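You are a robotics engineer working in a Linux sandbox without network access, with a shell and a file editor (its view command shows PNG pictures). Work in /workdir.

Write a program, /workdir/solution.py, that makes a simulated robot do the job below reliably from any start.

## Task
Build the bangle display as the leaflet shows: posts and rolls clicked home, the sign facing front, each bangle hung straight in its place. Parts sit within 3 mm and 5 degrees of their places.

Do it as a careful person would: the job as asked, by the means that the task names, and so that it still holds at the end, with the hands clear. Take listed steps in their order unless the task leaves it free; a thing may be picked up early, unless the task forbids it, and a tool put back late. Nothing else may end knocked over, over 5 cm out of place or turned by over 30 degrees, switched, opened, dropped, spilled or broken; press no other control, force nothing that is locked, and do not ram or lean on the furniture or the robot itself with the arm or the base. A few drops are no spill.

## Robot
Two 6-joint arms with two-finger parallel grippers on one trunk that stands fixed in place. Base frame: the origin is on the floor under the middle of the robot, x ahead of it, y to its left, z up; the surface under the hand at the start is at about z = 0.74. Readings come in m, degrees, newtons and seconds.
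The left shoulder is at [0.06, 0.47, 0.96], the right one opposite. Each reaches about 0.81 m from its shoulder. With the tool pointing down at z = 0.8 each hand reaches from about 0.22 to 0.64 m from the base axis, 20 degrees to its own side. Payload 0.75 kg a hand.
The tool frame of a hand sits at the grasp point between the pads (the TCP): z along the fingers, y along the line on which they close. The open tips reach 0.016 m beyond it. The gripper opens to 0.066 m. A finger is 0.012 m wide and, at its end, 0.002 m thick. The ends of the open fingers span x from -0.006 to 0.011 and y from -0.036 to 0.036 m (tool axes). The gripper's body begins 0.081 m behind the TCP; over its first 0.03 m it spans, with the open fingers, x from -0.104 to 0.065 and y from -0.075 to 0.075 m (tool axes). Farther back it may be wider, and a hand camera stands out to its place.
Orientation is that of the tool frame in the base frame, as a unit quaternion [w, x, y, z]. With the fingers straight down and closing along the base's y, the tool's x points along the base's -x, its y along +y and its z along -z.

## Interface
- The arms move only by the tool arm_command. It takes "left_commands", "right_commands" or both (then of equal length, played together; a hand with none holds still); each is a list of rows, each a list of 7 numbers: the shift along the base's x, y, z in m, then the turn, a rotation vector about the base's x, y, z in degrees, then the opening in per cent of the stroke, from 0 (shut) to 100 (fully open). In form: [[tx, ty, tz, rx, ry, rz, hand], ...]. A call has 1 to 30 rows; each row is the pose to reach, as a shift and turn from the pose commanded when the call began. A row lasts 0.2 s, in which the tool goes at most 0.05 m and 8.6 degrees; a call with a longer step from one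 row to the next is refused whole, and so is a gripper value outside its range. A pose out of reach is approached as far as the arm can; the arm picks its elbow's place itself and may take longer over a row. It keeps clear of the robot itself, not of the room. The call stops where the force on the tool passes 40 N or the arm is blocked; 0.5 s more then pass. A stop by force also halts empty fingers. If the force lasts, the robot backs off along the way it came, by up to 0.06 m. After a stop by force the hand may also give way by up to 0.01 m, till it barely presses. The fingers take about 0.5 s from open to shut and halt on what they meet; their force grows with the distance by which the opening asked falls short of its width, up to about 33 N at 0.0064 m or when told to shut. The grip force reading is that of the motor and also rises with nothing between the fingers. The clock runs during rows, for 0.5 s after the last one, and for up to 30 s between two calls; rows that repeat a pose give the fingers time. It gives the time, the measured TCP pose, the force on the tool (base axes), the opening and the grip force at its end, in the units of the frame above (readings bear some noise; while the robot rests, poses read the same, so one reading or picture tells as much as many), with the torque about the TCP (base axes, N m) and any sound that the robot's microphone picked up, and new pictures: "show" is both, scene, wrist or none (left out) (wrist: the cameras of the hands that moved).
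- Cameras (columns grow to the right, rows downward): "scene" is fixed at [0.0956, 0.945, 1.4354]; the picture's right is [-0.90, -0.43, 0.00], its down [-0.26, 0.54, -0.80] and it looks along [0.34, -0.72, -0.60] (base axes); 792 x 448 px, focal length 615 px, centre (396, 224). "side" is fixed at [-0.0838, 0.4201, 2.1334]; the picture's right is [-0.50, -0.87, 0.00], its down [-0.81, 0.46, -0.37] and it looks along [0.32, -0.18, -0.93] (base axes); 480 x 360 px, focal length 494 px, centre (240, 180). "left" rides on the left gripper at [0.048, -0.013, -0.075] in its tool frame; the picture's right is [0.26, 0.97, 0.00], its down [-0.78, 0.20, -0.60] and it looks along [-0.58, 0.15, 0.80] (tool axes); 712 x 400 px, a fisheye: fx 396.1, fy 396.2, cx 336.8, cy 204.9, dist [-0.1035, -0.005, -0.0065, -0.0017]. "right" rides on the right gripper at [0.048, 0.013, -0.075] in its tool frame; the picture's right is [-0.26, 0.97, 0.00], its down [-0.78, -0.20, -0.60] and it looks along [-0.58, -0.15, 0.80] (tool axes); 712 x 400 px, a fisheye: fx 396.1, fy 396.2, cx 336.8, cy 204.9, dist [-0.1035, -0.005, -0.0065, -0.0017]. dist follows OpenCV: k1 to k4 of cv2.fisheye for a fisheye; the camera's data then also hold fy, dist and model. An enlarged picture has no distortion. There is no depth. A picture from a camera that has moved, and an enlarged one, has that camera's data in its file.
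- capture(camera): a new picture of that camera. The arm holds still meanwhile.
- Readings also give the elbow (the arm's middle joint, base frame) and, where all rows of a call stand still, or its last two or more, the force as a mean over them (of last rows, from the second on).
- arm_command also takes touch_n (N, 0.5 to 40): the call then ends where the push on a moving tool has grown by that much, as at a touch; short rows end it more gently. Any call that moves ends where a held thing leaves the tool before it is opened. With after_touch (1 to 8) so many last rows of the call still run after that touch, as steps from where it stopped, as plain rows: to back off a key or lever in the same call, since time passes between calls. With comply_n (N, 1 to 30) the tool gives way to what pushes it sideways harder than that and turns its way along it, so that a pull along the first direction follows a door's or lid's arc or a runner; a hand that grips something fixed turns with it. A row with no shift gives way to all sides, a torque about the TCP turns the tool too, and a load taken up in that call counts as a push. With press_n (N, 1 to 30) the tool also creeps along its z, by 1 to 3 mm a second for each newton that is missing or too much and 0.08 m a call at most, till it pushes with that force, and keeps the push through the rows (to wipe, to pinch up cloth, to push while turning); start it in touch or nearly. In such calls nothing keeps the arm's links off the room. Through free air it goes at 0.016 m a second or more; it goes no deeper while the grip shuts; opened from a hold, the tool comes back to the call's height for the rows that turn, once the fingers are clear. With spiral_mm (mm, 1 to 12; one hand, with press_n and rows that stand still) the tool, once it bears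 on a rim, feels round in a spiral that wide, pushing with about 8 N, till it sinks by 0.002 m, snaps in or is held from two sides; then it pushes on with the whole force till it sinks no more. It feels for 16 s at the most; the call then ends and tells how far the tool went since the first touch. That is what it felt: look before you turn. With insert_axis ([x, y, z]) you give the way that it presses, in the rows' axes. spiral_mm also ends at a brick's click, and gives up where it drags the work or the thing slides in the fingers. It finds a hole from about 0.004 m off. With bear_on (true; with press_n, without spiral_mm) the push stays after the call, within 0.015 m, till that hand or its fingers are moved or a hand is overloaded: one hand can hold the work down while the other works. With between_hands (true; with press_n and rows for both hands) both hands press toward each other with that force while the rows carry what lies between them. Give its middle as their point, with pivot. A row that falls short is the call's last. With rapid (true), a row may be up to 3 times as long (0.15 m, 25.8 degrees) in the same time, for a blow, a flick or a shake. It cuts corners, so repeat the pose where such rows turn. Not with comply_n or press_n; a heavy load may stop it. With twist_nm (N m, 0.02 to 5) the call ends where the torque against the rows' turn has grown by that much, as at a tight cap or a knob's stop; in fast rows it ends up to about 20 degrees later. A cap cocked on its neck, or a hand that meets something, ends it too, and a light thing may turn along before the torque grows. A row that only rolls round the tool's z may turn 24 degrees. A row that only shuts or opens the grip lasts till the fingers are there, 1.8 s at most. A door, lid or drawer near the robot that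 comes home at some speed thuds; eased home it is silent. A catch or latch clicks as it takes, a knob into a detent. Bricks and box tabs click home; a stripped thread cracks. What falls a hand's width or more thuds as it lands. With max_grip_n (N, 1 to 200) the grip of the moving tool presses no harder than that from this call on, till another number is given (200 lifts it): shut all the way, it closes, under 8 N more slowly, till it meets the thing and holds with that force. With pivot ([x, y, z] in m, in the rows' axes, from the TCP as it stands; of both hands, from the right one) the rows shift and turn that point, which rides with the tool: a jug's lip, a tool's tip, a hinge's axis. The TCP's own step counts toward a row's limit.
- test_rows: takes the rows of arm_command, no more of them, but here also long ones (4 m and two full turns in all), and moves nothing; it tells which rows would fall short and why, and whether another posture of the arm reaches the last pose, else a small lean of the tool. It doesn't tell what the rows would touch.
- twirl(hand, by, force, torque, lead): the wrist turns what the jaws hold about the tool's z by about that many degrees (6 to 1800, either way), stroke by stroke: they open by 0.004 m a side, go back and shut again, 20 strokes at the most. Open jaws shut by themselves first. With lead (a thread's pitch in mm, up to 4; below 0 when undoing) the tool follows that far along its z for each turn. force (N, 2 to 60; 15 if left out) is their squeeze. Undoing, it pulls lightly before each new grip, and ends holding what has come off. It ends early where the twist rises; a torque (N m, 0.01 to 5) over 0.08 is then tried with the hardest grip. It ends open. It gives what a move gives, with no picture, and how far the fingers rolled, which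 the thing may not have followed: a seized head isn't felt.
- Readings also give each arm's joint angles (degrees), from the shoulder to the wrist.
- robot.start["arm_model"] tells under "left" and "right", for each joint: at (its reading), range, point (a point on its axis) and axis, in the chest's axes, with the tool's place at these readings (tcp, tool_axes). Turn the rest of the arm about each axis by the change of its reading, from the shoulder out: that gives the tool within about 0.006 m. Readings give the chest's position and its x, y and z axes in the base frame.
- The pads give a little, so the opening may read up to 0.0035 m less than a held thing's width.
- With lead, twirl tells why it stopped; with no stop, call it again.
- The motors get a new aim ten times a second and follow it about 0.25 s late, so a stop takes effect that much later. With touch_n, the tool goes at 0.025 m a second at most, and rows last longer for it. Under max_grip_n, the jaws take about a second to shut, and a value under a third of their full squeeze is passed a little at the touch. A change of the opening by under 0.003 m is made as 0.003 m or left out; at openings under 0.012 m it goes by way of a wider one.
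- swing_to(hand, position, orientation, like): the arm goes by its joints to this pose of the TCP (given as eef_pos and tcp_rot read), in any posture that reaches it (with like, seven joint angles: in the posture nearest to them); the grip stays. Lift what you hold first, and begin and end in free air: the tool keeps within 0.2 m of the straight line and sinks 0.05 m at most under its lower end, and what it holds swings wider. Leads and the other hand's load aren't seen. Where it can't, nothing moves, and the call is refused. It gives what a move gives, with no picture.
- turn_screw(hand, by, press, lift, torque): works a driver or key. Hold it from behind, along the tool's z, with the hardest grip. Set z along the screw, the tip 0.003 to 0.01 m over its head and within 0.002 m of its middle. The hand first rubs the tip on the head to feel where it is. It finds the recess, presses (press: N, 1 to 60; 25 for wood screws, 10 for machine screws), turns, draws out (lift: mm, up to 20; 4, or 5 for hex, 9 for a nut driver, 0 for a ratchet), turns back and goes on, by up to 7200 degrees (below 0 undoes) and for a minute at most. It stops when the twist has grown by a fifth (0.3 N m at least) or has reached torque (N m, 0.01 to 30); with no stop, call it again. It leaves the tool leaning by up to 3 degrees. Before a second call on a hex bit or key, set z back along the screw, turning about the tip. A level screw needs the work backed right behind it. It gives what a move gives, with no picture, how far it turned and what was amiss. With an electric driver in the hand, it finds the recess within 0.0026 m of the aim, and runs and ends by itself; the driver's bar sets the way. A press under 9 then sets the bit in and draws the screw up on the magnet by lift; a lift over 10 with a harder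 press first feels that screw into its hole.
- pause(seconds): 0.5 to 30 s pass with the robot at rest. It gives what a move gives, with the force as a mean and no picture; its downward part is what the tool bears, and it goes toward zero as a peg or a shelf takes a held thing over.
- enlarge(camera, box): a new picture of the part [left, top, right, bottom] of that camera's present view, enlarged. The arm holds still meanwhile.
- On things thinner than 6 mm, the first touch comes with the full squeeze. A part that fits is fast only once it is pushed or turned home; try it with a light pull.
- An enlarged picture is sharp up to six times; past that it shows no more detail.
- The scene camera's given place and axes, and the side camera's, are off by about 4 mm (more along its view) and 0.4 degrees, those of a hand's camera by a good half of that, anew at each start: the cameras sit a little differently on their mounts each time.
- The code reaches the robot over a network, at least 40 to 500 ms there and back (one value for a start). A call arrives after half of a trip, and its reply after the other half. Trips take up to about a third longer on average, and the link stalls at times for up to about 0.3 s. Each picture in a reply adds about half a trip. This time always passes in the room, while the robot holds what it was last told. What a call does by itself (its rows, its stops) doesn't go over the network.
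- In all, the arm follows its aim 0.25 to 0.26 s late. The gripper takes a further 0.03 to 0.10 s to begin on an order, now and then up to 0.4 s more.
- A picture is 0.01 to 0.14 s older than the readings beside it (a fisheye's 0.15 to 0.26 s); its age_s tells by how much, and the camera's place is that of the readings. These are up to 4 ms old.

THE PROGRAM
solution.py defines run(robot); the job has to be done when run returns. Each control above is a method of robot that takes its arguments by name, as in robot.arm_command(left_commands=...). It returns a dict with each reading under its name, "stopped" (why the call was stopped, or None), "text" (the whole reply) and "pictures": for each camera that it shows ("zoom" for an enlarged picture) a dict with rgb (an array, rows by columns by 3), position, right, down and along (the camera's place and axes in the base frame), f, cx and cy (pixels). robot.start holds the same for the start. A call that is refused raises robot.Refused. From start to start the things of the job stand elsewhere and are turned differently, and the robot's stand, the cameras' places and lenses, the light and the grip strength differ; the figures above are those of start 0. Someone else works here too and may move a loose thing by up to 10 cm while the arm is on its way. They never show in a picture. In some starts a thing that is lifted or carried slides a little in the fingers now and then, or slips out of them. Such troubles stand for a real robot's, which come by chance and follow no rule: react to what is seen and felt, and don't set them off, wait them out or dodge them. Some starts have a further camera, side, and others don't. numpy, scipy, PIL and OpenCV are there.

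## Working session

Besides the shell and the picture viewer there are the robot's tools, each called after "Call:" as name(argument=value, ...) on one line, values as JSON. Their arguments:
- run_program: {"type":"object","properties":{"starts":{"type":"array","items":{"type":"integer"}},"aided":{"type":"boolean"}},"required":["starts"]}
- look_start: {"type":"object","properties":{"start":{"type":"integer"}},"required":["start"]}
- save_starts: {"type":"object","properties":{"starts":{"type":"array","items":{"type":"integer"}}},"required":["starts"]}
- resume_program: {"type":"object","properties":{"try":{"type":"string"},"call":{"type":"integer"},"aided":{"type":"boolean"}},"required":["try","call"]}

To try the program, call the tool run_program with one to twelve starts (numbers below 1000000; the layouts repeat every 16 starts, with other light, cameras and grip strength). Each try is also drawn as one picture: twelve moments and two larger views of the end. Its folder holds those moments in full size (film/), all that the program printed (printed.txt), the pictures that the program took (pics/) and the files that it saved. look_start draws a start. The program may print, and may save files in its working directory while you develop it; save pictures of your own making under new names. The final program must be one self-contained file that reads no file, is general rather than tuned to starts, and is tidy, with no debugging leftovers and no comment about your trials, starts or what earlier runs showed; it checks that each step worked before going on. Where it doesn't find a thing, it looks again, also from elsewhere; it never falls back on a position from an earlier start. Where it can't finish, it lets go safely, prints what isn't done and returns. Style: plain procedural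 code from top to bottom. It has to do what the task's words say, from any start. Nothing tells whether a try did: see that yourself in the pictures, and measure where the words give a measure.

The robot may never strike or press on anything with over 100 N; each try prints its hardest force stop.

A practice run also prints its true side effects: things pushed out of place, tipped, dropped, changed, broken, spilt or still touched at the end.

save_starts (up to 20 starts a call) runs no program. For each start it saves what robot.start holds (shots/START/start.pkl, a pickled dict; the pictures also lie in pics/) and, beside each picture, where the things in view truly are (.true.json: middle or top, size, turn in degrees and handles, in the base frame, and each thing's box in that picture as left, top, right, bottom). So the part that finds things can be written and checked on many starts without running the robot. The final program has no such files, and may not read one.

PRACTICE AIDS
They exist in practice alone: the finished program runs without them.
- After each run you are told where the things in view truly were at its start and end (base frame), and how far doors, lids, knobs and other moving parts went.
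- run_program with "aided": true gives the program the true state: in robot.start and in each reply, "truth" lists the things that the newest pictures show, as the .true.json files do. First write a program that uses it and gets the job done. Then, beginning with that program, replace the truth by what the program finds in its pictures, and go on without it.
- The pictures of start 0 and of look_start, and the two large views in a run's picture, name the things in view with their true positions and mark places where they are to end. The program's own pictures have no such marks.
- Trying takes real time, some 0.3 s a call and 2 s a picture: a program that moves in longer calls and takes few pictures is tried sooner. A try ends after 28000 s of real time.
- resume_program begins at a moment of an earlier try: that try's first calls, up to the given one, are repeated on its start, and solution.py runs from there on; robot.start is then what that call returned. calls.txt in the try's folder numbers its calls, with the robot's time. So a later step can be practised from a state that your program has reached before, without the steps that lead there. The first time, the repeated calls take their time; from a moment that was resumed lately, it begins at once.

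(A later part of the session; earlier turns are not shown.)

Call:
run_program(starts=[1,2,3,4,7,8,10,11,12,13,15,16], aided=true)

```text
start 1: the program ran to its end; ended at 2 s after 2 calls; force stops 0; side effects: none; picture: runs/003_start1/film.png
truly, at the start (base frame, m): orange bangle middle [0.293, -0.127, 0.745], turned -86.0 degrees; blue bangle middle [0.306, 0.202, 0.745], turned 17.0 degrees; pink bangle middle [0.32, -0.276, 0.745], turned -110.0 degrees; green bangle middle [0.342, 0.374, 0.745], turned -115.0 degrees; name sign middle [0.315, 0.077, 0.76], turned 74.0 degrees; short post middle [0.427, 0.206, 0.747], turned 155.0 degrees; black roll middle [0.579, 0.266, 0.753], turned 58.0 degrees; tall post middle [0.447, -0.179, 0.748], turned -27.0 degrees; cream roll middle [0.612, -0.147, 0.759], turned -84.0 degrees; marble plinth middle [0.505, 0.05, 0.752], turned -90.0 degrees
truly, at the end (base frame, m): orange bangle middle [0.293, -0.127, 0.745], turned -86.0 degrees; blue bangle middle [0.306, 0.202, 0.745], turned 17.0 degrees; pink bangle middle [0.32, -0.276, 0.745], turned -110.0 degrees; green bangle middle [0.342, 0.374, 0.745], turned -115.0 degrees; name sign middle [0.315, 0.077, 0.76], turned 74.0 degrees; short post middle [0.427, 0.206, 0.747], turned 155.0 degrees; black roll middle [0.579, 0.266, 0.753], turned 58.0 degrees; tall post middle [0.447, -0.179, 0.748], turned -27.0 degrees; cream roll middle [0.612, -0.147, 0.759], turned -84.0 degrees; marble plinth middle [0.505, 0.05, 0.752], turned -90.0 degrees

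start 2: the program ran to its end; ended at 1 s after 2 calls; force stops 0; side effects: none; picture: runs/003_start2/film.png
truly, at the start (base frame, m): orange bangle middle [0.389, -0.129, 0.745], turned -79.0 degrees; blue bangle middle [0.407, 0.114, 0.745], turned -147.0 degrees; pink bangle middle [0.389, -0.278, 0.745], turned -94.0 degrees; green bangle middle [0.371, 0.26, 0.745], turned -82.0 degrees; name sign middle [0.41, -0.001, 0.76], turned -89.0 degrees; short post middle [0.515, 0.238, 0.747], turned 171.0 degrees; black roll middle [0.644, 0.195, 0.753], turned -104.0 degrees; tall post middle [0.479, -0.266, 0.748], turned 1.0 degrees; cream roll middle [0.608, -0.194, 0.759], turned -68.0 degrees; marble plinth middle [0.555, 0.0, 0.752], turned -90.0 degrees
truly, at the end (base frame, m): orange bangle middle [0.389, -0.129, 0.745], turned -79.0 degrees; blue bangle middle [0.407, 0.114, 0.745], turned -147.0 degrees; pink bangle middle [0.389, -0.278, 0.745], turned -94.0 degrees; green bangle middle [0.371, 0.26, 0.745], turned -82.0 degrees; name sign middle [0.41, -0.001, 0.76], turned -89.0 degrees; short post middle [0.515, 0.238, 0.747], turned 171.0 degrees; black roll middle [0.644, 0.195, 0.753], turned -104.0 degrees; tall post middle [0.479, -0.266, 0.748], turned 1.0 degrees; cream roll middle [0.608, -0.194, 0.759], turned -68.0 degrees; marble plinth middle [0.555, 0.0, 0.752], turned -90.0 degrees

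start 3: the program ran to its end; ended at 1 s after 2 calls; force stops 0; side effects: none; picture: runs/003_start3/film.png
truly, at the start (base frame, m): orange bangle middle [0.299, -0.16, 0.745], turned -83.0 degrees; blue bangle middle [0.26, 0.15, 0.745], turned -94.0 degrees; pink bangle middle [0.394, -0.364, 0.745], turned -116.0 degrees; green bangle middle [0.396, 0.38, 0.745], turned -167.0 degrees; name sign middle [0.314, 0.007, 0.76], turned -28.0 degrees; short post middle [0.388, 0.205, 0.747], turned 179.0 degrees; black roll middle [0.477, 0.217, 0.759], turned -119.0 degrees; tall post middle [0.481, -0.235, 0.748], turned 0.0 degrees; cream roll middle [0.545, -0.193, 0.759], turned -77.0 degrees; marble plinth middle [0.455, 0.0, 0.752], turned -90.0 degrees
truly, at the end (base frame, m): orange bangle middle [0.299, -0.16, 0.745], turned -83.0 degrees; blue bangle middle [0.26, 0.15, 0.745], turned -94.0 degrees; pink bangle middle [0.394, -0.364, 0.745], turned -116.0 degrees; green bangle middle [0.396, 0.38, 0.745], turned -167.0 degrees; name sign middle [0.314, 0.007, 0.76], turned -28.0 degrees; short post middle [0.388, 0.205, 0.747], turned 179.0 degrees; black roll middle [0.477, 0.217, 0.759], turned -119.0 degrees; tall post middle [0.481, -0.235, 0.748], turned 0.0 degrees; cream roll middle [0.545, -0.193, 0.759], turned -77.0 degrees; marble plinth middle [0.455, 0.0, 0.752], turned -90.0 degrees

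start 4: the program ran to its end; ended at 0 s after 2 calls; force stops 0; side effects: none; picture: runs/003_start4/film.png
truly, at the start (base frame, m): orange bangle middle [0.356, -0.118, 0.745], turned -97.0 degrees; blue bangle middle [0.306, 0.189, 0.745], turned -103.0 degrees; pink bangle middle [0.346, -0.232, 0.745], turned -150.0 degrees; green bangle middle [0.319, 0.302, 0.745], turned -108.0 degrees; name sign middle [0.34, 0.002, 0.76], turned -97.0 degrees; short post middle [0.408, 0.127, 0.747], turned 178.0 degrees; black roll middle [0.536, 0.238, 0.759], turned -100.0 degrees; tall post middle [0.485, -0.214, 0.748], turned 22.0 degrees; cream roll middle [0.564, -0.182, 0.759], turned -86.0 degrees; marble plinth middle [0.505, 0.05, 0.752], turned -90.0 degrees
truly, at the end (base frame, m): orange bangle middle [0.356, -0.118, 0.745], turned -97.0 degrees; blue bangle middle [0.306, 0.189, 0.745], turned -103.0 degrees; pink bangle middle [0.346, -0.232, 0.745], turned -150.0 degrees; green bangle middle [0.319, 0.302, 0.745], turned -108.0 degrees; name sign middle [0.34, 0.002, 0.76], turned -97.0 degrees; short post middle [0.408, 0.127, 0.747], turned 178.0 degrees; black roll middle [0.536, 0.238, 0.759], turned -100.0 degrees; tall post middle [0.485, -0.214, 0.748], turned 22.0 degrees; cream roll middle [0.564, -0.182, 0.759], turned -86.0 degrees; marble plinth middle [0.505, 0.05, 0.752], turned -90.0 degrees

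start 7: the program ran to its end; ended at 0 s after 2 calls; force stops 0; side effects: none; picture: runs/003_start7/film.png
truly, at the start (base frame, m): orange bangle middle [0.416, -0.141, 0.745], turned -114.0 degrees; blue bangle middle [0.379, 0.166, 0.745], turned -118.0 degrees; pink bangle middle [0.415, -0.251, 0.745], turned -175.0 degrees; green bangle middle [0.379, 0.286, 0.745], turned -108.0 degrees; name sign middle [0.378, 0.045, 0.76], turned 137.0 degrees; short post middle [0.478, 0.216, 0.747], turned 176.0 degrees; black roll middle [0.673, 0.172, 0.759], turned -75.0 degrees; tall post middle [0.542, -0.247, 0.748], turned 9.0 degrees; cream roll middle [0.668, -0.234, 0.759], turned -105.0 degrees; marble plinth middle [0.555, 0.0, 0.752], turned -90.0 degrees
truly, at the end (base frame, m): orange bangle middle [0.416, -0.141, 0.745], turned -114.0 degrees; blue bangle middle [0.379, 0.166, 0.745], turned -118.0 degrees; pink bangle middle [0.415, -0.251, 0.745], turned -175.0 degrees; green bangle middle [0.379, 0.286, 0.745], turned -108.0 degrees; name sign middle [0.378, 0.045, 0.76], turned 137.0 degrees; short post middle [0.478, 0.216, 0.747], turned 176.0 degrees; black roll middle [0.673, 0.172, 0.759], turned -75.0 degrees; tall post middle [0.542, -0.247, 0.748], turned 9.0 degrees; cream roll middle [0.668, -0.234, 0.759], turned -105.0 degrees; marble plinth middle [0.555, 0.0, 0.752], turned -90.0 degrees

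start 8: the program ran to its end; ended at 1 s after 2 calls; force stops 0; side effects: none; picture: runs/003_start8/film.png
truly, at the start (base frame, m): orange bangle middle [0.397, -0.23, 0.745], turned -86.0 degrees; blue bangle middle [0.333, 0.158, 0.745], turned -88.0 degrees; pink bangle middle [0.282, -0.171, 0.745], turned -116.0 degrees; green bangle middle [0.374, 0.328, 0.745], turned 176.0 degrees; name sign middle [0.322, 0.077, 0.76], turned -28.0 degrees; short post middle [0.408, 0.216, 0.747], turned -178.0 degrees; black roll middle [0.504, 0.25, 0.753], turned -115.0 degrees; tall post middle [0.511, -0.222, 0.748], turned -8.0 degrees; cream roll middle [0.583, -0.187, 0.759], turned -93.0 degrees; marble plinth middle [0.455, 0.0, 0.752], turned -90.0 degrees
truly, at the end (base frame, m): orange bangle middle [0.397, -0.23, 0.745], turned -86.0 degrees; blue bangle middle [0.333, 0.158, 0.745], turned -88.0 degrees; pink bangle middle [0.282, -0.171, 0.745], turned -116.0 degrees; green bangle middle [0.374, 0.328, 0.745], turned 176.0 degrees; name sign middle [0.322, 0.077, 0.76], turned -28.0 degrees; short post middle [0.408, 0.216, 0.747], turned -178.0 degrees; black roll middle [0.504, 0.25, 0.753], turned -115.0 degrees; tall post middle [0.511, -0.222, 0.748], turned -8.0 degrees; cream roll middle [0.583, -0.187, 0.759], turned -93.0 degrees; marble plinth middle [0.455, 0.0, 0.752], turned -90.0 degrees

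start 10: the program ran to its end; ended at 1 s after 2 calls; force stops 0; side effects: none; picture: runs/003_start10/film.png
truly, at the start (base frame, m): orange bangle middle [0.27, -0.102, 0.745], turned -79.0 degrees; blue bangle middle [0.279, 0.151, 0.745], turned 154.0 degrees; pink bangle middle [0.287, -0.268, 0.745], turned -90.0 degrees; green bangle middle [0.294, 0.272, 0.745], turned -58.0 degrees; name sign middle [0.292, -0.018, 0.76], turned -23.0 degrees; short post middle [0.392, 0.281, 0.747], turned -174.0 degrees; black roll middle [0.477, 0.257, 0.759], turned -97.0 degrees; tall post middle [0.414, -0.182, 0.748], turned 33.0 degrees; cream roll middle [0.564, -0.161, 0.759], turned -116.0 degrees; marble plinth middle [0.455, 0.05, 0.752], turned -90.0 degrees
truly, at the end (base frame, m): orange bangle middle [0.27, -0.102, 0.745], turned -79.0 degrees; blue bangle middle [0.279, 0.151, 0.745], turned 154.0 degrees; pink bangle middle [0.287, -0.268, 0.745], turned -90.0 degrees; green bangle middle [0.294, 0.272, 0.745], turned -58.0 degrees; name sign middle [0.292, -0.018, 0.76], turned -23.0 degrees; short post middle [0.392, 0.281, 0.747], turned -174.0 degrees; black roll middle [0.477, 0.257, 0.759], turned -97.0 degrees; tall post middle [0.414, -0.182, 0.748], turned 33.0 degrees; cream roll middle [0.564, -0.161, 0.759], turned -116.0 degrees; marble plinth middle [0.455, 0.05, 0.752], turned -90.0 degrees

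start 11: the program ran to its end; ended at 1 s after 2 calls; force stops 0; side effects: none; picture: runs/003_start11/film.png
truly, at the start (base frame, m): orange bangle middle [0.429, -0.092, 0.745], turned 60.0 degrees; blue bangle middle [0.43, 0.182, 0.745], turned -93.0 degrees; pink bangle middle [0.438, -0.24, 0.745], turned -92.0 degrees; green bangle middle [0.482, 0.401, 0.745], turned 156.0 degrees; name sign middle [0.444, 0.083, 0.76], turned -75.0 degrees; short post middle [0.537, 0.207, 0.747], turned 165.0 degrees; black roll middle [0.712, 0.241, 0.759], turned -104.0 degrees; tall post middle [0.523, -0.196, 0.748], turned -6.0 degrees; cream roll middle [0.684, -0.151, 0.759], turned -96.0 degrees; marble plinth middle [0.605, 0.05, 0.752], turned -90.0 degrees
truly, at the end (base frame, m): orange bangle middle [0.429, -0.092, 0.745], turned 60.0 degrees; blue bangle middle [0.43, 0.182, 0.745], turned -93.0 degrees; pink bangle middle [0.438, -0.24, 0.745], turned -92.0 degrees; green bangle middle [0.482, 0.401, 0.745], turned 156.0 degrees; name sign middle [0.444, 0.083, 0.76], turned -75.0 degrees; short post middle [0.537, 0.207, 0.747], turned 165.0 degrees; black roll middle [0.712, 0.241, 0.759], turned -104.0 degrees; tall post middle [0.523, -0.196, 0.748], turned -6.0 degrees; cream roll middle [0.684, -0.151, 0.759], turned -96.0 degrees; marble plinth middle [0.605, 0.05, 0.752], turned -90.0 degrees

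start 12: the program ran to its end; ended at 0 s after 2 calls; force stops 0; side effects: none; picture: runs/003_start12/film.png
truly, at the start (base frame, m): orange bangle middle [0.4, -0.119, 0.745], turned -91.0 degrees; blue bangle middle [0.432, 0.201, 0.745], turned -71.0 degrees; pink bangle middle [0.437, -0.234, 0.745], turned -69.0 degrees; green bangle middle [0.549, 0.4, 0.745], turned 36.0 degrees; name sign middle [0.406, 0.004, 0.76], turned 54.0 degrees; short post middle [0.566, 0.267, 0.747], turned -150.0 degrees; black roll middle [0.676, 0.301, 0.759], turned -94.0 degrees; tall post middle [0.529, -0.204, 0.748], turned 8.0 degrees; cream roll middle [0.633, -0.194, 0.759], turned -122.0 degrees; marble plinth middle [0.605, 0.05, 0.752], turned -90.0 degrees
truly, at the end (base frame, m): orange bangle middle [0.4, -0.119, 0.745], turned -91.0 degrees; blue bangle middle [0.432, 0.201, 0.745], turned -71.0 degrees; pink bangle middle [0.437, -0.234, 0.745], turned -69.0 degrees; green bangle middle [0.549, 0.4, 0.745], turned 36.0 degrees; name sign middle [0.406, 0.004, 0.76], turned 54.0 degrees; short post middle [0.566, 0.267, 0.747], turned -150.0 degrees; black roll middle [0.676, 0.301, 0.759], turned -94.0 degrees; tall post middle [0.529, -0.204, 0.748], turned 8.0 degrees; cream roll middle [0.633, -0.194, 0.759], turned -122.0 degrees; marble plinth middle [0.605, 0.05, 0.752], turned -90.0 degrees

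start 13: the program ran to its end; ended at 1 s after 2 calls; force stops 0; side effects: none; picture: runs/003_start13/film.png
truly, at the start (base frame, m): orange bangle middle [0.367, -0.129, 0.745], turned -96.0 degrees; blue bangle middle [0.308, 0.198, 0.745], turned -104.0 degrees; pink bangle middle [0.309, -0.25, 0.745], turned -68.0 degrees; green bangle middle [0.42, 0.404, 0.745], turned -110.0 degrees; name sign middle [0.321, 0.087, 0.76], turned 151.0 degrees; short post middle [0.436, 0.248, 0.747], turned 169.0 degrees; black roll middle [0.521, 0.253, 0.753], turned 110.0 degrees; tall post middle [0.482, -0.217, 0.748], turned 4.0 degrees; cream roll middle [0.633, -0.11, 0.759], turned -109.0 degrees; marble plinth middle [0.505, 0.05, 0.752], turned -90.0 degrees; leaflet middle [0.755, 0.383, 0.873], turned -94.0 degrees
truly, at the end (base frame, m): orange bangle middle [0.367, -0.129, 0.745], turned -96.0 degrees; blue bangle middle [0.308, 0.198, 0.745], turned -104.0 degrees; pink bangle middle [0.309, -0.25, 0.745], turned -68.0 degrees; green bangle middle [0.42, 0.404, 0.745], turned -110.0 degrees; name sign middle [0.321, 0.087, 0.76], turned 151.0 degrees; short post middle [0.436, 0.248, 0.747], turned 169.0 degrees; black roll middle [0.521, 0.253, 0.753], turned 110.0 degrees; tall post middle [0.482, -0.217, 0.748], turned 4.0 degrees; cream roll middle [0.633, -0.11, 0.759], turned -109.0 degrees; marble plinth middle [0.505, 0.05, 0.752], turned -90.0 degrees; leaflet middle [0.755, 0.383, 0.873], turned -94.0 degrees

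start 15: the program ran to its end; ended at 0 s after 2 calls; force stops 0; side effects: none; picture: runs/003_start15/film.png
truly, at the start (base frame, m): orange bangle middle [0.272, -0.083, 0.745], turned -100.0 degrees; blue bangle middle [0.312, 0.126, 0.745], turned -107.0 degrees; pink bangle middle [0.278, -0.249, 0.745], turned 154.0 degrees; green bangle middle [0.372, 0.413, 0.745], turned -37.0 degrees; name sign middle [0.262, 0.019, 0.76], turned -93.0 degrees; short post middle [0.378, 0.242, 0.747], turned -148.0 degrees; black roll middle [0.568, 0.243, 0.759], turned -112.0 degrees; tall post middle [0.395, -0.183, 0.748], turned 6.0 degrees; cream roll middle [0.459, -0.172, 0.759], turned -94.0 degrees; marble plinth middle [0.455, 0.05, 0.752], turned -90.0 degrees
truly, at the end (base frame, m): orange bangle middle [0.272, -0.083, 0.745], turned -100.0 degrees; blue bangle middle [0.312, 0.126, 0.745], turned -107.0 degrees; pink bangle middle [0.278, -0.249, 0.745], turned 154.0 degrees; green bangle middle [0.372, 0.413, 0.745], turned -37.0 degrees; name sign middle [0.262, 0.019, 0.76], turned -93.0 degrees; short post middle [0.378, 0.242, 0.747], turned -148.0 degrees; black roll middle [0.568, 0.243, 0.759], turned -112.0 degrees; tall post middle [0.395, -0.183, 0.748], turned 6.0 degrees; cream roll middle [0.459, -0.172, 0.759], turned -94.0 degrees; marble plinth middle [0.455, 0.05, 0.752], turned -90.0 degrees

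start 16: the program ran to its end; ended at 0 s after 2 calls; force stops 0; side effects: none; picture: runs/003_start16/film.png
truly, at the start (base frame, m): orange bangle middle [0.265, 0.007, 0.745], turned 99.0 degrees; blue bangle middle [0.255, 0.292, 0.745], turned -97.0 degrees; pink bangle middle [0.258, -0.113, 0.745], turned -111.0 degrees; green bangle middle [0.364, 0.432, 0.745], turned -5.0 degrees; name sign middle [0.359, 0.268, 0.76], turned -97.0 degrees; short post middle [0.41, 0.314, 0.747], turned -178.0 degrees; black roll middle [0.478, 0.43, 0.753], turned 100.0 degrees; tall post middle [0.394, -0.105, 0.748], turned -25.0 degrees; cream roll middle [0.52, -0.08, 0.759], turned -85.0 degrees; marble plinth middle [0.455, 0.15, 0.752], turned -90.0 degrees; leaflet middle [0.669, 0.408, 0.873], turned -91.0 degrees
truly, at the end (base frame, m): orange bangle middle [0.265, 0.007, 0.745], turned 99.0 degrees; blue bangle middle [0.255, 0.292, 0.745], turned -97.0 degrees; pink bangle middle [0.258, -0.113, 0.745], turned -111.0 degrees; green bangle middle [0.364, 0.432, 0.745], turned -5.0 degrees; name sign middle [0.359, 0.268, 0.76], turned -97.0 degrees; short post middle [0.41, 0.314, 0.747], turned -178.0 degrees; black roll middle [0.478, 0.43, 0.753], turned 100.0 degrees; tall post middle [0.394, -0.105, 0.748], turned -25.0 degrees; cream roll middle [0.52, -0.08, 0.759], turned -85.0 degrees; marble plinth middle [0.455, 0.15, 0.752], turned -90.0 degrees; leaflet middle [0.669, 0.408, 0.873], turned -91.0 degrees
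```

```bash
cd /workdir; python3 -c "
import glob,numpy as np,cv2
from PIL import Image
S=[1, 2, 3, 4, 7, 8, 10, 11, 12, 13, 15, 16]
ims=[]
for s in S:
    im=np.array(Image.open(f'runs/003_start{s}/pics/001_zoom.png').convert('RGB'))[:,70:-70].copy()
    cv2.putText(im,str(s),(10,40),0,1.2,(255,0,0),2); ims.append(im)
for k in range(2):
    Image.fromarray(np.vstack([np.hstack(ims[6*k:6*k+3]),np.hstack(ims[6*k+3:6*k+6])])).save(f'/tmp/m{k}.png')
"
```

```text
(no output)
```

View /tmp/m0.png

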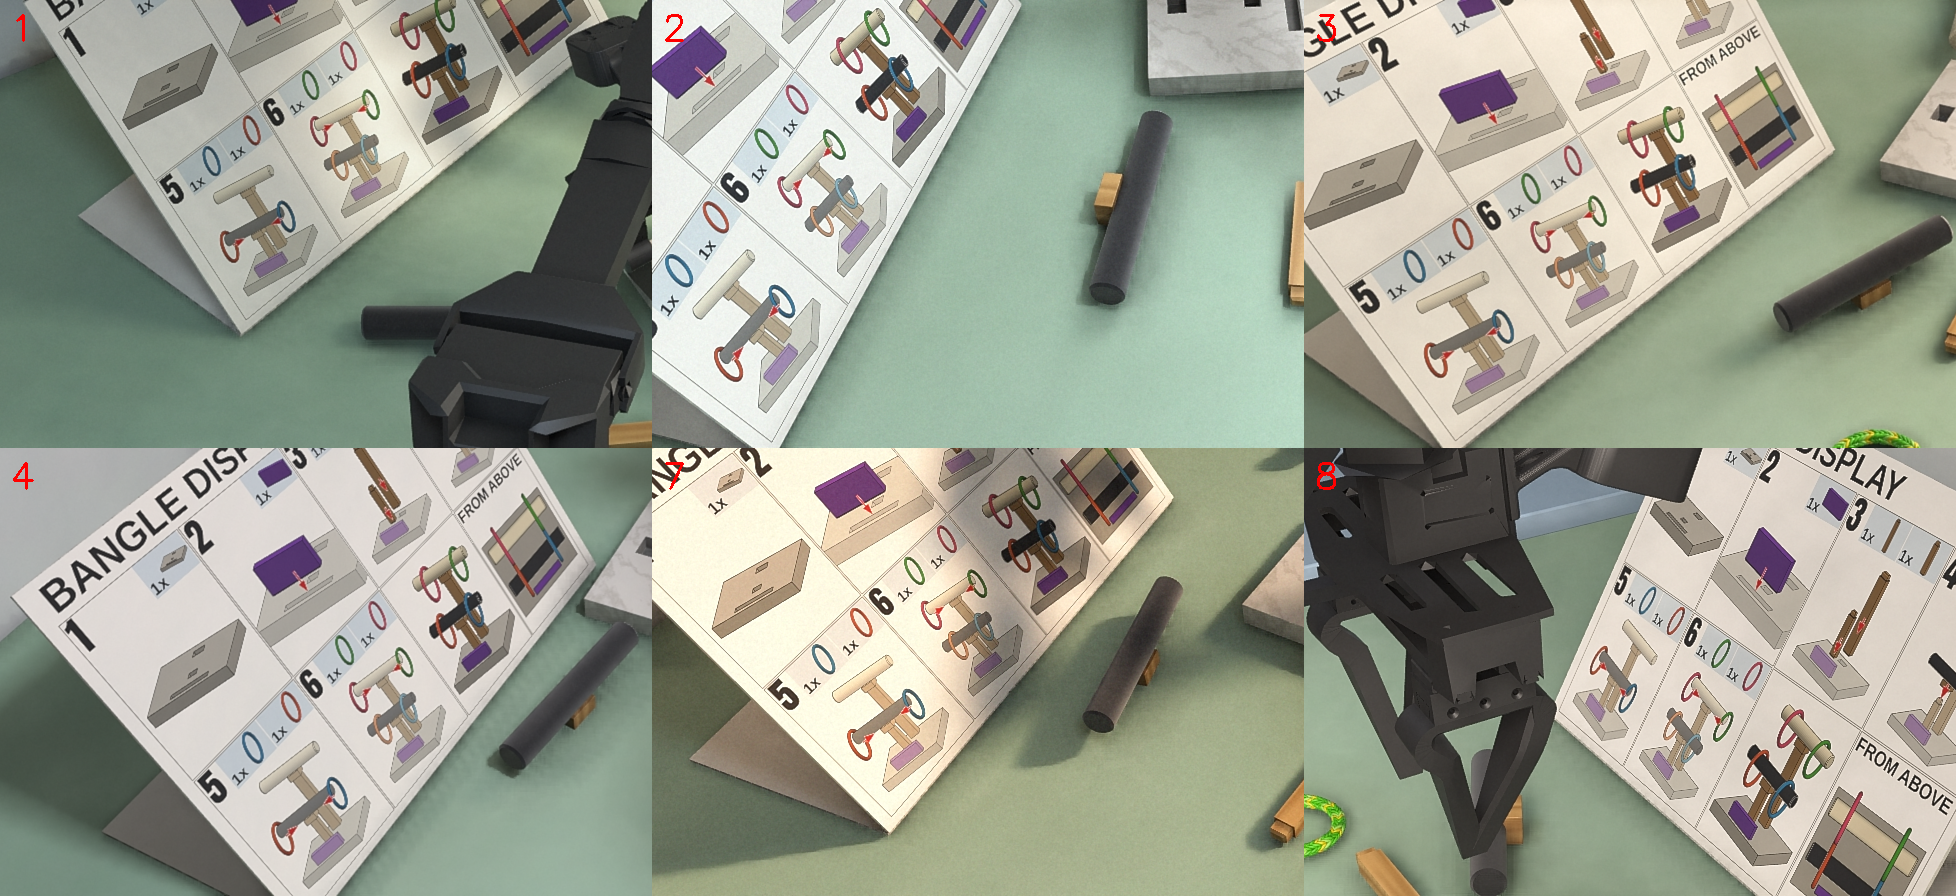

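View /tmp/m1.png

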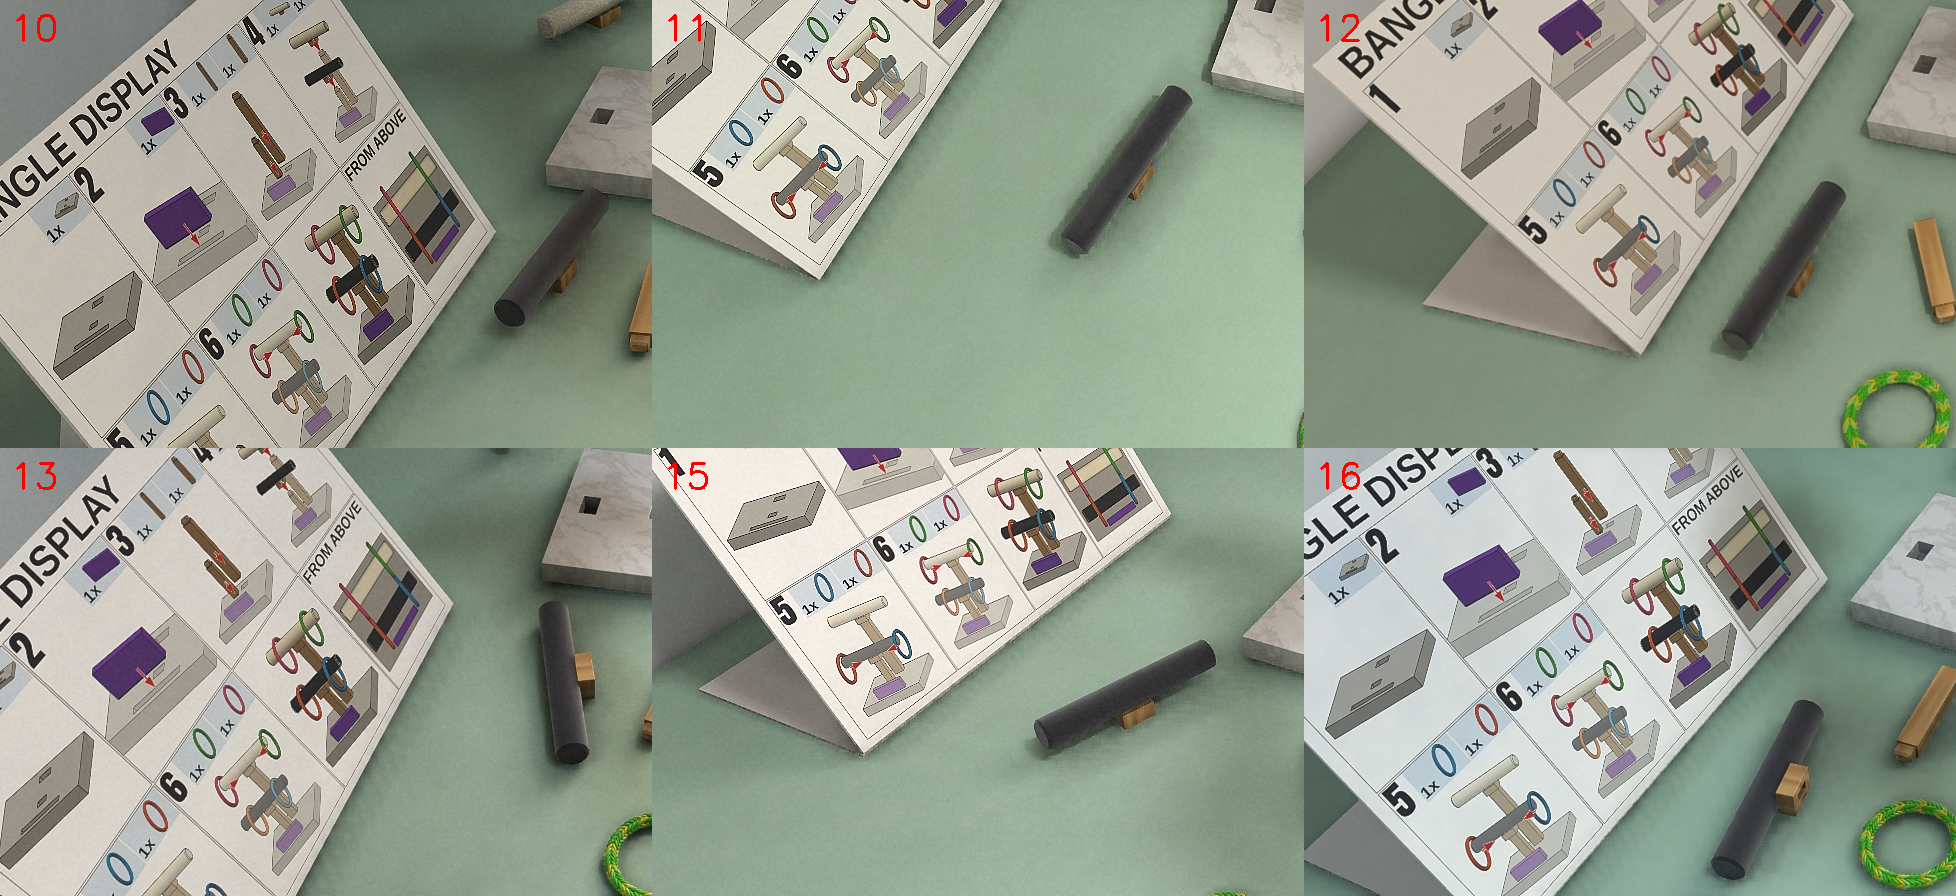

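```bash
cd /workdir; cat > solution.py <<'E'
import numpy as np
def run(robot):
    T={t['name']:t for t in robot.start['truth']}
    c=robot.start['pictures']['scene']
    def pr(p):
        d=p-c['position']; z=d@c['along']
        return np.array([c['cx']+c['f']*(d@c['right'])/z,c['cy']+c['f']*(d@c['down'])/z]),z
    def zoom(u,r):
        box=[max(0,u[0]-r*1.76),max(0,u[1]-r),min(792,u[0]+r*1.76),min(448,u[1]+r)]
        robot.enlarge(camera='scene',box=[int(b) for b in box])
    for n,h in [('marble plinth',0.085),('tall post',0.07),('short post',0.05),('black roll',0.07),('cream roll',0.07),('name sign',0.04),('orange bangle',0.04)]:
        u,z=pr(np.array(T[n]['centre'])); zoom(u,max(c['f']*h/z,37))
    x=c['position'][0]
    if abs(x-0.0956)<.01: zoom((296,222),37); zoom((256,255),37); zoom((262,160),40); zoom((215,185),40)
    if abs(x-0.1264)<.01: zoom((468,195),37); zoom((428,172),37)
    if abs(x+0.3638)<.01: zoom((366,180),30)
E
```

```text
(no output)
```

Call:
run_program(starts=[0,2,6,8], aided=true)

```text
start 0: the program ran to its end; ended at 4 s after 11 calls; force stops 0; side effects: none; picture: runs/004_start0/film.png
truly, at the start (base frame, m): orange bangle middle [0.265, 0.007, 0.745], turned 99.0 degrees; blue bangle middle [0.255, 0.292, 0.745], turned -97.0 degrees; pink bangle middle [0.258, -0.113, 0.745], turned -111.0 degrees; green bangle middle [0.365, 0.432, 0.745], turned -5.0 degrees; name sign middle [0.359, 0.268, 0.76], turned -97.0 degrees; short post middle [0.41, 0.314, 0.747], turned -178.0 degrees; black roll middle [0.478, 0.43, 0.753], turned 100.0 degrees; tall post middle [0.394, -0.105, 0.748], turned -25.0 degrees; cream roll middle [0.52, -0.08, 0.759], turned -85.0 degrees; marble plinth middle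 [0.455, 0.15, 0.752], turned -90.0 degrees; leaflet middle [0.669, 0.408, 0.873], turned -91.0 degrees
truly, at the end (base frame, m): orange bangle middle [0.265, 0.007, 0.745], turned 99.0 degrees; blue bangle middle [0.255, 0.292, 0.745], turned -97.0 degrees; pink bangle middle [0.258, -0.113, 0.745], turned -111.0 degrees; green bangle middle [0.365, 0.432, 0.745], turned -5.0 degrees; name sign middle [0.359, 0.268, 0.76], turned -97.0 degrees; short post middle [0.41, 0.314, 0.747], turned -178.0 degrees; black roll middle [0.478, 0.43, 0.753], turned 100.0 degrees; tall post middle [0.394, -0.105, 0.748], turned -25.0 degrees; cream roll middle [0.52, -0.08, 0.759], turned -85.0 degrees; marble plinth middle [0.455, 0.15, 0.752], turned -90.0 degrees; leaflet middle [0.669, 0.408, 0.873], turned -91.0 degrees

start 2: the program ran to its end; ended at 2 s after 7 calls; force stops 0; side effects: none; picture: runs/004_start2/film.png
truly, at the start (base frame, m): orange bangle middle [0.389, -0.129, 0.745], turned -79.0 degrees; blue bangle middle [0.407, 0.114, 0.745], turned -147.0 degrees; pink bangle middle [0.389, -0.278, 0.745], turned -94.0 degrees; green bangle middle [0.371, 0.26, 0.745], turned -82.0 degrees; name sign middle [0.41, -0.001, 0.76], turned -89.0 degrees; short post middle [0.515, 0.238, 0.747], turned 171.0 degrees; black roll middle [0.644, 0.195, 0.753], turned -104.0 degrees; tall post middle [0.479, -0.266, 0.748], turned 1.0 degrees; cream roll middle [0.608, -0.194, 0.759], turned -68.0 degrees; marble plinth middle [0.555, 0.0, 0.752], turned -90.0 degrees
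truly, at the end (base frame, m): orange bangle middle [0.389, -0.129, 0.745], turned -79.0 degrees; blue bangle middle [0.407, 0.114, 0.745], turned -147.0 degrees; pink bangle middle [0.389, -0.278, 0.745], turned -94.0 degrees; green bangle middle [0.371, 0.26, 0.745], turned -82.0 degrees; name sign middle [0.41, -0.001, 0.76], turned -89.0 degrees; short post middle [0.515, 0.238, 0.747], turned 171.0 degrees; black roll middle [0.644, 0.195, 0.753], turned -104.0 degrees; tall post middle [0.479, -0.266, 0.748], turned 1.0 degrees; cream roll middle [0.608, -0.194, 0.759], turned -68.0 degrees; marble plinth middle [0.555, 0.0, 0.752], turned -90.0 degrees

start 6: the program ran to its end; ended at 3 s after 8 calls; force stops 0; side effects: none; picture: runs/004_start6/film.png
truly, at the start (base frame, m): orange bangle middle [0.313, -0.138, 0.745], turned -6.0 degrees; blue bangle middle [0.304, 0.172, 0.745], turned -67.0 degrees; pink bangle middle [0.287, -0.27, 0.745], turned -93.0 degrees; green bangle middle [0.354, 0.32, 0.745], turned -145.0 degrees; name sign middle [0.307, 0.006, 0.76], turned 172.0 degrees; short post middle [0.454, 0.184, 0.747], turned 151.0 degrees; black roll middle [0.529, 0.196, 0.759], turned -92.0 degrees; tall post middle [0.456, -0.278, 0.748], turned 18.0 degrees; cream roll middle [0.542, -0.245, 0.759], turned -97.0 degrees; marble plinth middle [0.455, 0.0, 0.752], turned -90.0 degrees
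truly, at the end (base frame, m): orange bangle middle [0.313, -0.138, 0.745], turned -6.0 degrees; blue bangle middle [0.304, 0.172, 0.745], turned -67.0 degrees; pink bangle middle [0.287, -0.27, 0.745], turned -93.0 degrees; green bangle middle [0.354, 0.32, 0.745], turned -145.0 degrees; name sign middle [0.307, 0.006, 0.76], turned 172.0 degrees; short post middle [0.454, 0.184, 0.747], turned 151.0 degrees; black roll middle [0.529, 0.196, 0.759], turned -92.0 degrees; tall post middle [0.456, -0.278, 0.748], turned 18.0 degrees; cream roll middle [0.542, -0.245, 0.759], turned -97.0 degrees; marble plinth middle [0.455, 0.0, 0.752], turned -90.0 degrees

start 8: the program ran to its end; ended at 4 s after 9 calls; force stops 0; side effects: none; picture: runs/004_start8/film.png
truly, at the start (base frame, m): orange bangle middle [0.397, -0.23, 0.745], turned -86.0 degrees; blue bangle middle [0.333, 0.158, 0.745], turned -88.0 degrees; pink bangle middle [0.282, -0.171, 0.745], turned -116.0 degrees; green bangle middle [0.374, 0.328, 0.745], turned 176.0 degrees; name sign middle [0.322, 0.077, 0.76], turned -28.0 degrees; short post middle [0.408, 0.216, 0.747], turned -178.0 degrees; black roll middle [0.504, 0.25, 0.753], turned -115.0 degrees; tall post middle [0.511, -0.222, 0.748], turned -8.0 degrees; cream roll middle [0.583, -0.187, 0.759], turned -93.0 degrees; marble plinth middle [0.455, 0.0, 0.752], turned -90.0 degrees
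truly, at the end (base frame, m): orange bangle middle [0.397, -0.23, 0.745], turned -86.0 degrees; blue bangle middle [0.333, 0.158, 0.745], turned -88.0 degrees; pink bangle middle [0.282, -0.171, 0.745], turned -116.0 degrees; green bangle middle [0.374, 0.328, 0.745], turned 176.0 degrees; name sign middle [0.322, 0.077, 0.76], turned -28.0 degrees; short post middle [0.408, 0.216, 0.747], turned -178.0 degrees; black roll middle [0.504, 0.25, 0.753], turned -115.0 degrees; tall post middle [0.511, -0.222, 0.748], turned -8.0 degrees; cream roll middle [0.583, -0.187, 0.759], turned -93.0 degrees; marble plinth middle [0.455, 0.0, 0.752], turned -90.0 degrees
```

```bash
cd /workdir; ls runs; python3 -c "
import glob,numpy as np,cv2
from PIL import Image
R=sorted(glob.glob('runs/004*'))
def L(s,k): return np.array(Image.open(f'runs/004_start{s}/pics/{k:03d}_zoom.png').convert('RGB'))
Image.fromarray(np.vstack([np.hstack([L(0,8),L(0,9)]),np.hstack([L(8,8),L(6,8)])])).save('/tmp/a.png')
"
```

```text
002_start0
003_start1
003_start10
003_start11
003_start12
003_start13
003_start15
003_start16
003_start2
003_start3
003_start4
003_start7
003_start8
004_start0
004_start2
004_start6
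004_start8
```

View /tmp/a.png

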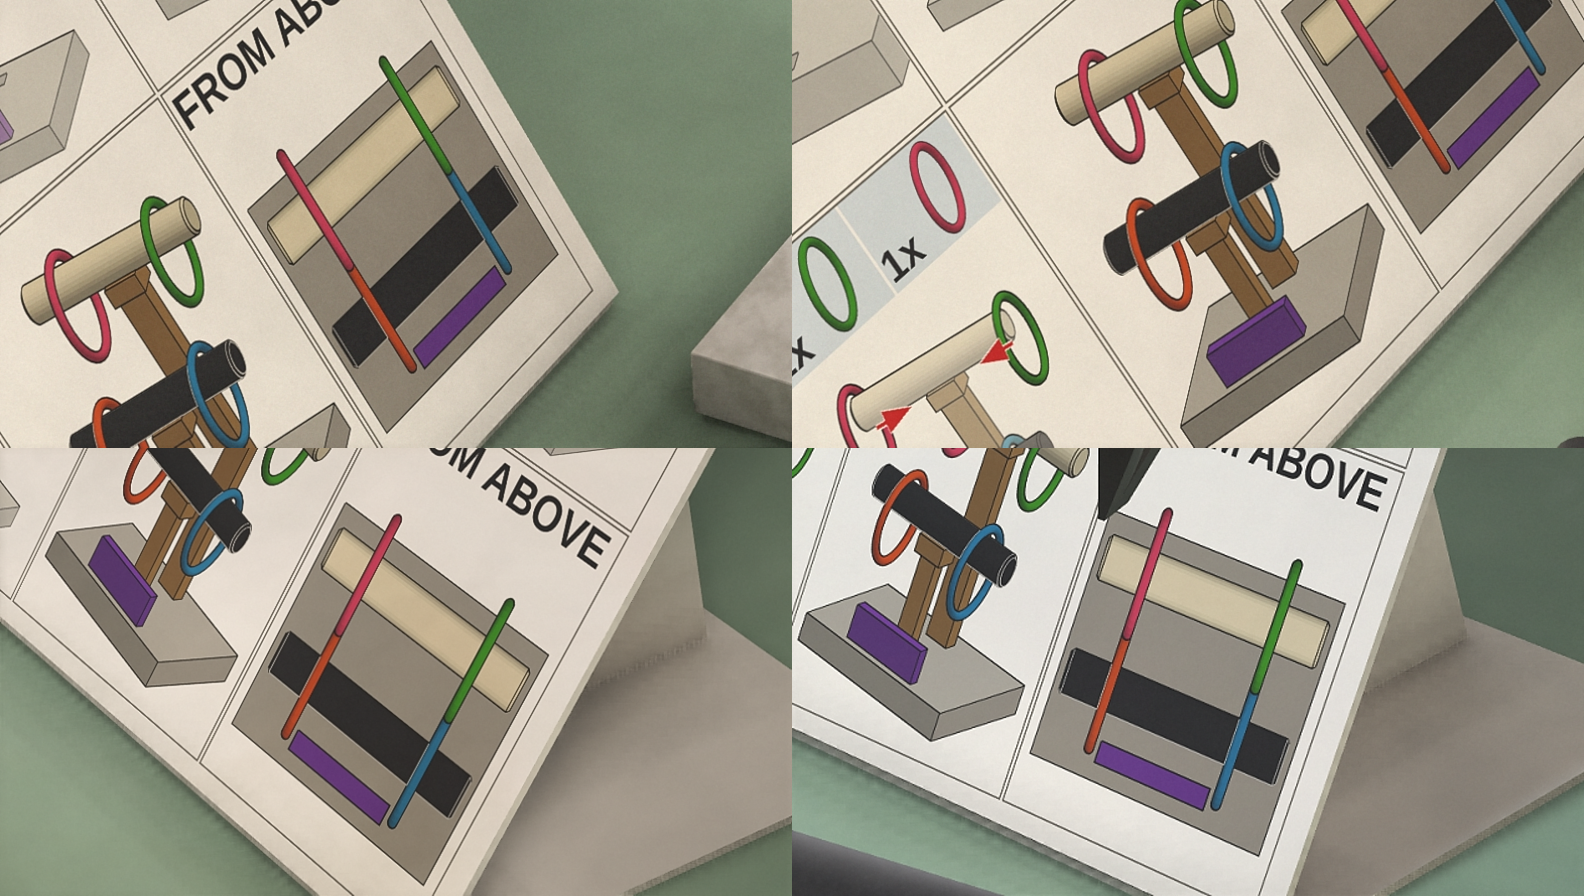

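```bash
cd /workdir; mkdir -p dev; cat > dev/rect.py <<'E'
import numpy as np,cv2
from PIL import Image
def L(s,k): return np.array(Image.open(f'runs/004_start{s}/pics/{k:03d}_zoom.png').convert('RGB'))
from scipy.ndimage import map_coordinates
def refine(im,P):
    g=im.astype(float).mean(2); lines=[]
    for i in range(4):
        a,b=P[i],P[(i+1)%4]; d=(b-a)/np.linalg.norm(b-a); n=np.array([-d[1],d[0]]); pts=[]
        for t in np.linspace(.08,.92,40):
            p=a+t*(b-a); s=np.arange(-3,3.01,.1); q=p+s[:,None]*n
            v=map_coordinates(g,[q[:,1],q[:,0]],order=3); pts.append(p+s[np.argmin(v)]*n)
        vx,vy,x0,y0=cv2.fitLine(np.float32(pts),cv2.DIST_HUBER,0.3,.01,.01).ravel(); lines.append(np.cross([x0,y0,1],[x0+vx,y0+vy,1]))
    Q=[np.cross(lines[i-1],lines[i]) for i in range(4)]
    return np.array([q[:2]/q[2] for q in Q])
outs=[]
for s,P in [(0,[(248,211),(431,41),(558,254),(387,433)]),(6,[(1106-792,506-448),(1345-792,602-448),(1259-792,855-448),(1030-792,752-448)]),(8,[(346,503-448),(549,655-448),(423,885-448),(232,723-448)])]:
    im=L(s,8); P=refine(im,np.array(P,float))
    k=4
    D=np.array([(-85,-70),(85,-70),(85,70),(-85,70)])*k+[400,360]
    H=cv2.getPerspectiveTransform(np.float32(P),np.float32(D))
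    o=cv2.warpPerspective(im,H,(800,720),flags=cv2.INTER_CUBIC); outs.append(o)
    g=o.astype(float).mean(2)
    from scipy.signal import find_peaks
    for y in [-58+0,-42,-15,10,53+0]:
        v=g[360+y*k-6:360+y*k+6].mean(0); pk,_=find_peaks(-v,prominence=10); print(s,'row',y,np.round((pk-400)/k,1))
    for x in [0,-65,65]:
        v=g[:,400+x*k-20:400+x*k+20].mean(1); pk,_=find_peaks(-v,prominence=6); print(s,'col',x,np.round((pk-360)/k,1))
Image.fromarray(np.hstack(outs[:2])).save('/tmp/a.png')
E
python3 dev/rect.py
```

```text
0 row -58 [-95.5 -93.  -90.5 -85.  -78.2 -50.2 -43.8  44.   50.5  78.5  85.   91.
  93.8]
0 row -42 [-95.5 -93.  -87.5 -85.  -80.2 -78.2 -59.5 -50.2 -44.  -39.2  44.2  50.5
  67.5  78.2  80.5  85.   88.5  93.8]
0 row -15 [-95.5 -93.  -85.  -50.2 -44.   34.5  44.2  50.2  85.   90.8  93.8]
0 row 10 [-95.5 -93.  -87.8 -85.  -79.8 -77.  -49.2  42.2  45.2  76.8  79.2  85.
  93.8]
0 row 53 [-95.5 -93.  -88.5 -85.  -65.2 -50.2 -44.  -40.2  40.2  44.   50.2  85.
  93.8]
0 col 0 [-70.  -63.2 -58.2 -32.    4.5   7.2  32.   34.2  48.   60.   63.8  70. ]
0 col -65 [-70.  -60.  -58.2 -32.  -29.    7.5  32.   34.2  70. ]
0 col 65 [-70.  -64.2 -58.2 -32.  -30.    7.5  32.   70. ]
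6 row -58 [-94.  -91.5 -86.2 -83.5 -77.  -49.2 -42.8  36.   44.2  50.8  78.5  85.
  91.   93.8]
6 row -42 [-94.5 -91.8 -86.8 -83.8 -79.5 -77.2 -74.8 -49.2 -43.2  41.5  44.5  50.5
  62.   78.2  80.2  82.8  85.   87.8  93.8]
6 row -15 [-94.8 -92.2 -88.5 -84.2 -80.8 -49.8 -43.5  41.5  44.2  50.5  81.5  85.
  87.5  93.8]
6 row 10 [-95.2 -92.5 -87.5 -84.8 -79.5 -76.8 -51.8 -49.  -43.   42.5  45.   77.
  79.2  82.5  85.   91.5  93.8]
6 row 53 [-96.  -93.2 -88.2 -85.5 -50.5 -44.2 -40.5  40.   44.   50.2  85.   87.8
  93.8]
6 col 0 [-70.  -68.2 -58.2 -34.2 -32.5 -30.5   6.8  31.8  34.   47.8  60.   62.2
  70. ]
6 col -65 [-70.  -60.2 -58.2 -34.2 -32.5 -21.    6.8  31.8  34.   70. ]
6 col 65 [-70.  -68.  -58.2 -32.5   4.5   6.8  31.8  34.   70. ]
8 row -58 [-95.5 -93.  -88.  -85.  -78.2 -50.5 -43.8  44.   50.5  78.5  85.   88.
  93.8]
8 row -42 [-95.5 -93.  -88.  -85.  -80.5 -78.2 -54.5 -50.2 -44.    4.   44.2  50.2
  60.5  78.2  80.2  85.   87.2  93.8]
8 row -15 [-95.5 -93.  -88.  -85.  -50.2 -44.   40.   44.2  50.2  85.   88.   93.8]
8 row 10 [-95.5 -93.  -87.5 -85.  -79.5 -52.  -49.2  42.5  45.   77.   79.2  85.
  91.   93.8]
8 row 53 [-95.5 -93.  -88.  -85.  -53.2 -50.2 -43.8 -40.2  40.2  44.   50.5  85.
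  87.8  93.8]
8 col 0 [-70.  -63.  -58.  -32.  -29.8   7.2  32.   34.2  48.   60.   64.   70. ]
8 col -65 [-70.  -68.  -58.2 -32.  -30.    7.5  32.   34.2  70. ]
8 col 65 [-70.  -67.8 -58.  -32.   -8.8   7.2  32.   65.5  70. ]
```

View /tmp/a.png

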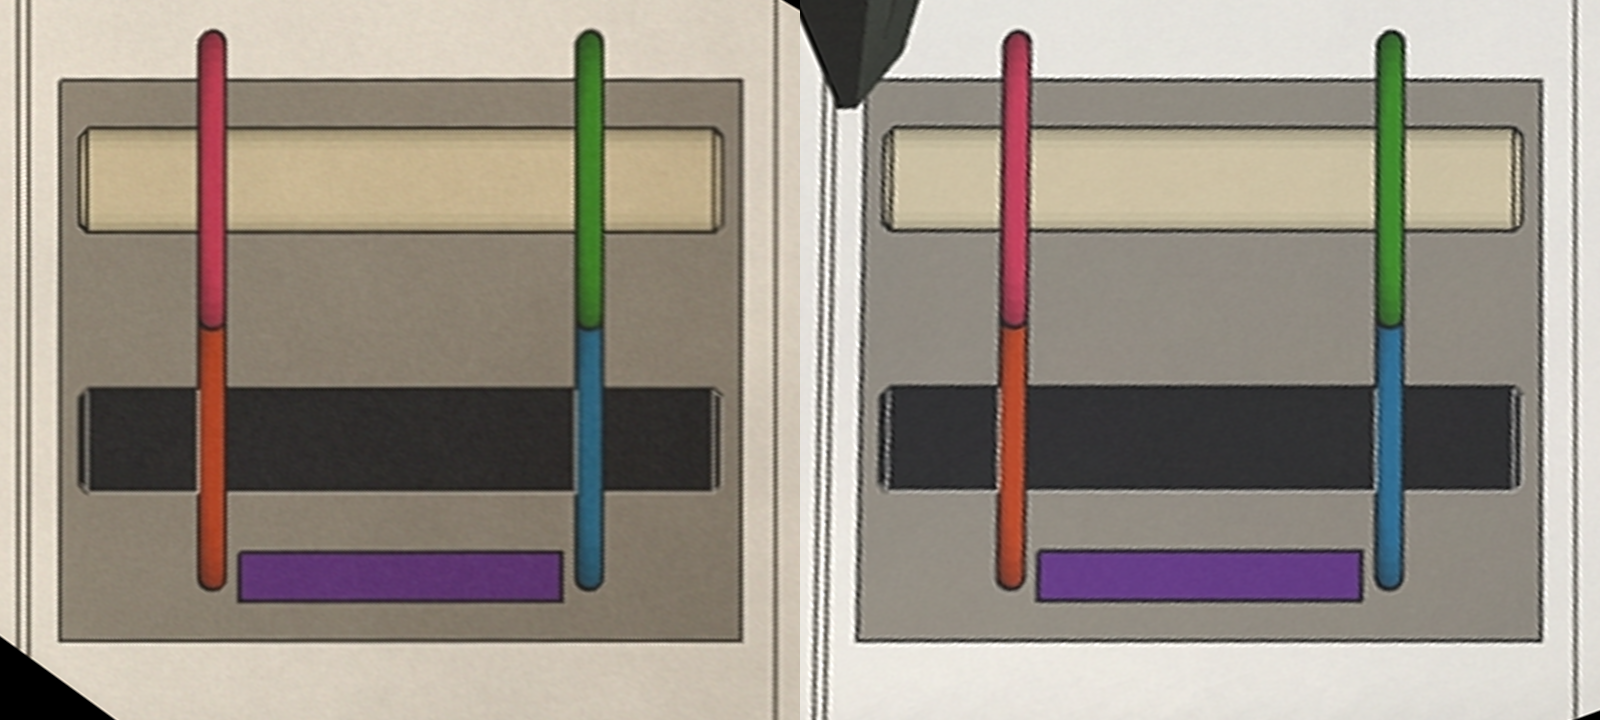

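```bash
cd /workdir; python3 -c "
import glob,numpy as np,cv2
from PIL import Image
def L(s,k): return np.array(Image.open(f'runs/004_start{s}/pics/{k:03d}_zoom.png').convert('RGB'))
Image.fromarray(np.vstack([np.hstack([L(2,2),L(8,2)]),np.hstack([L(2,3),L(6,3)]),np.hstack([L(0,3),L(6,5)])])).save('/tmp/a.png')
"
```

```text
(no output)
```

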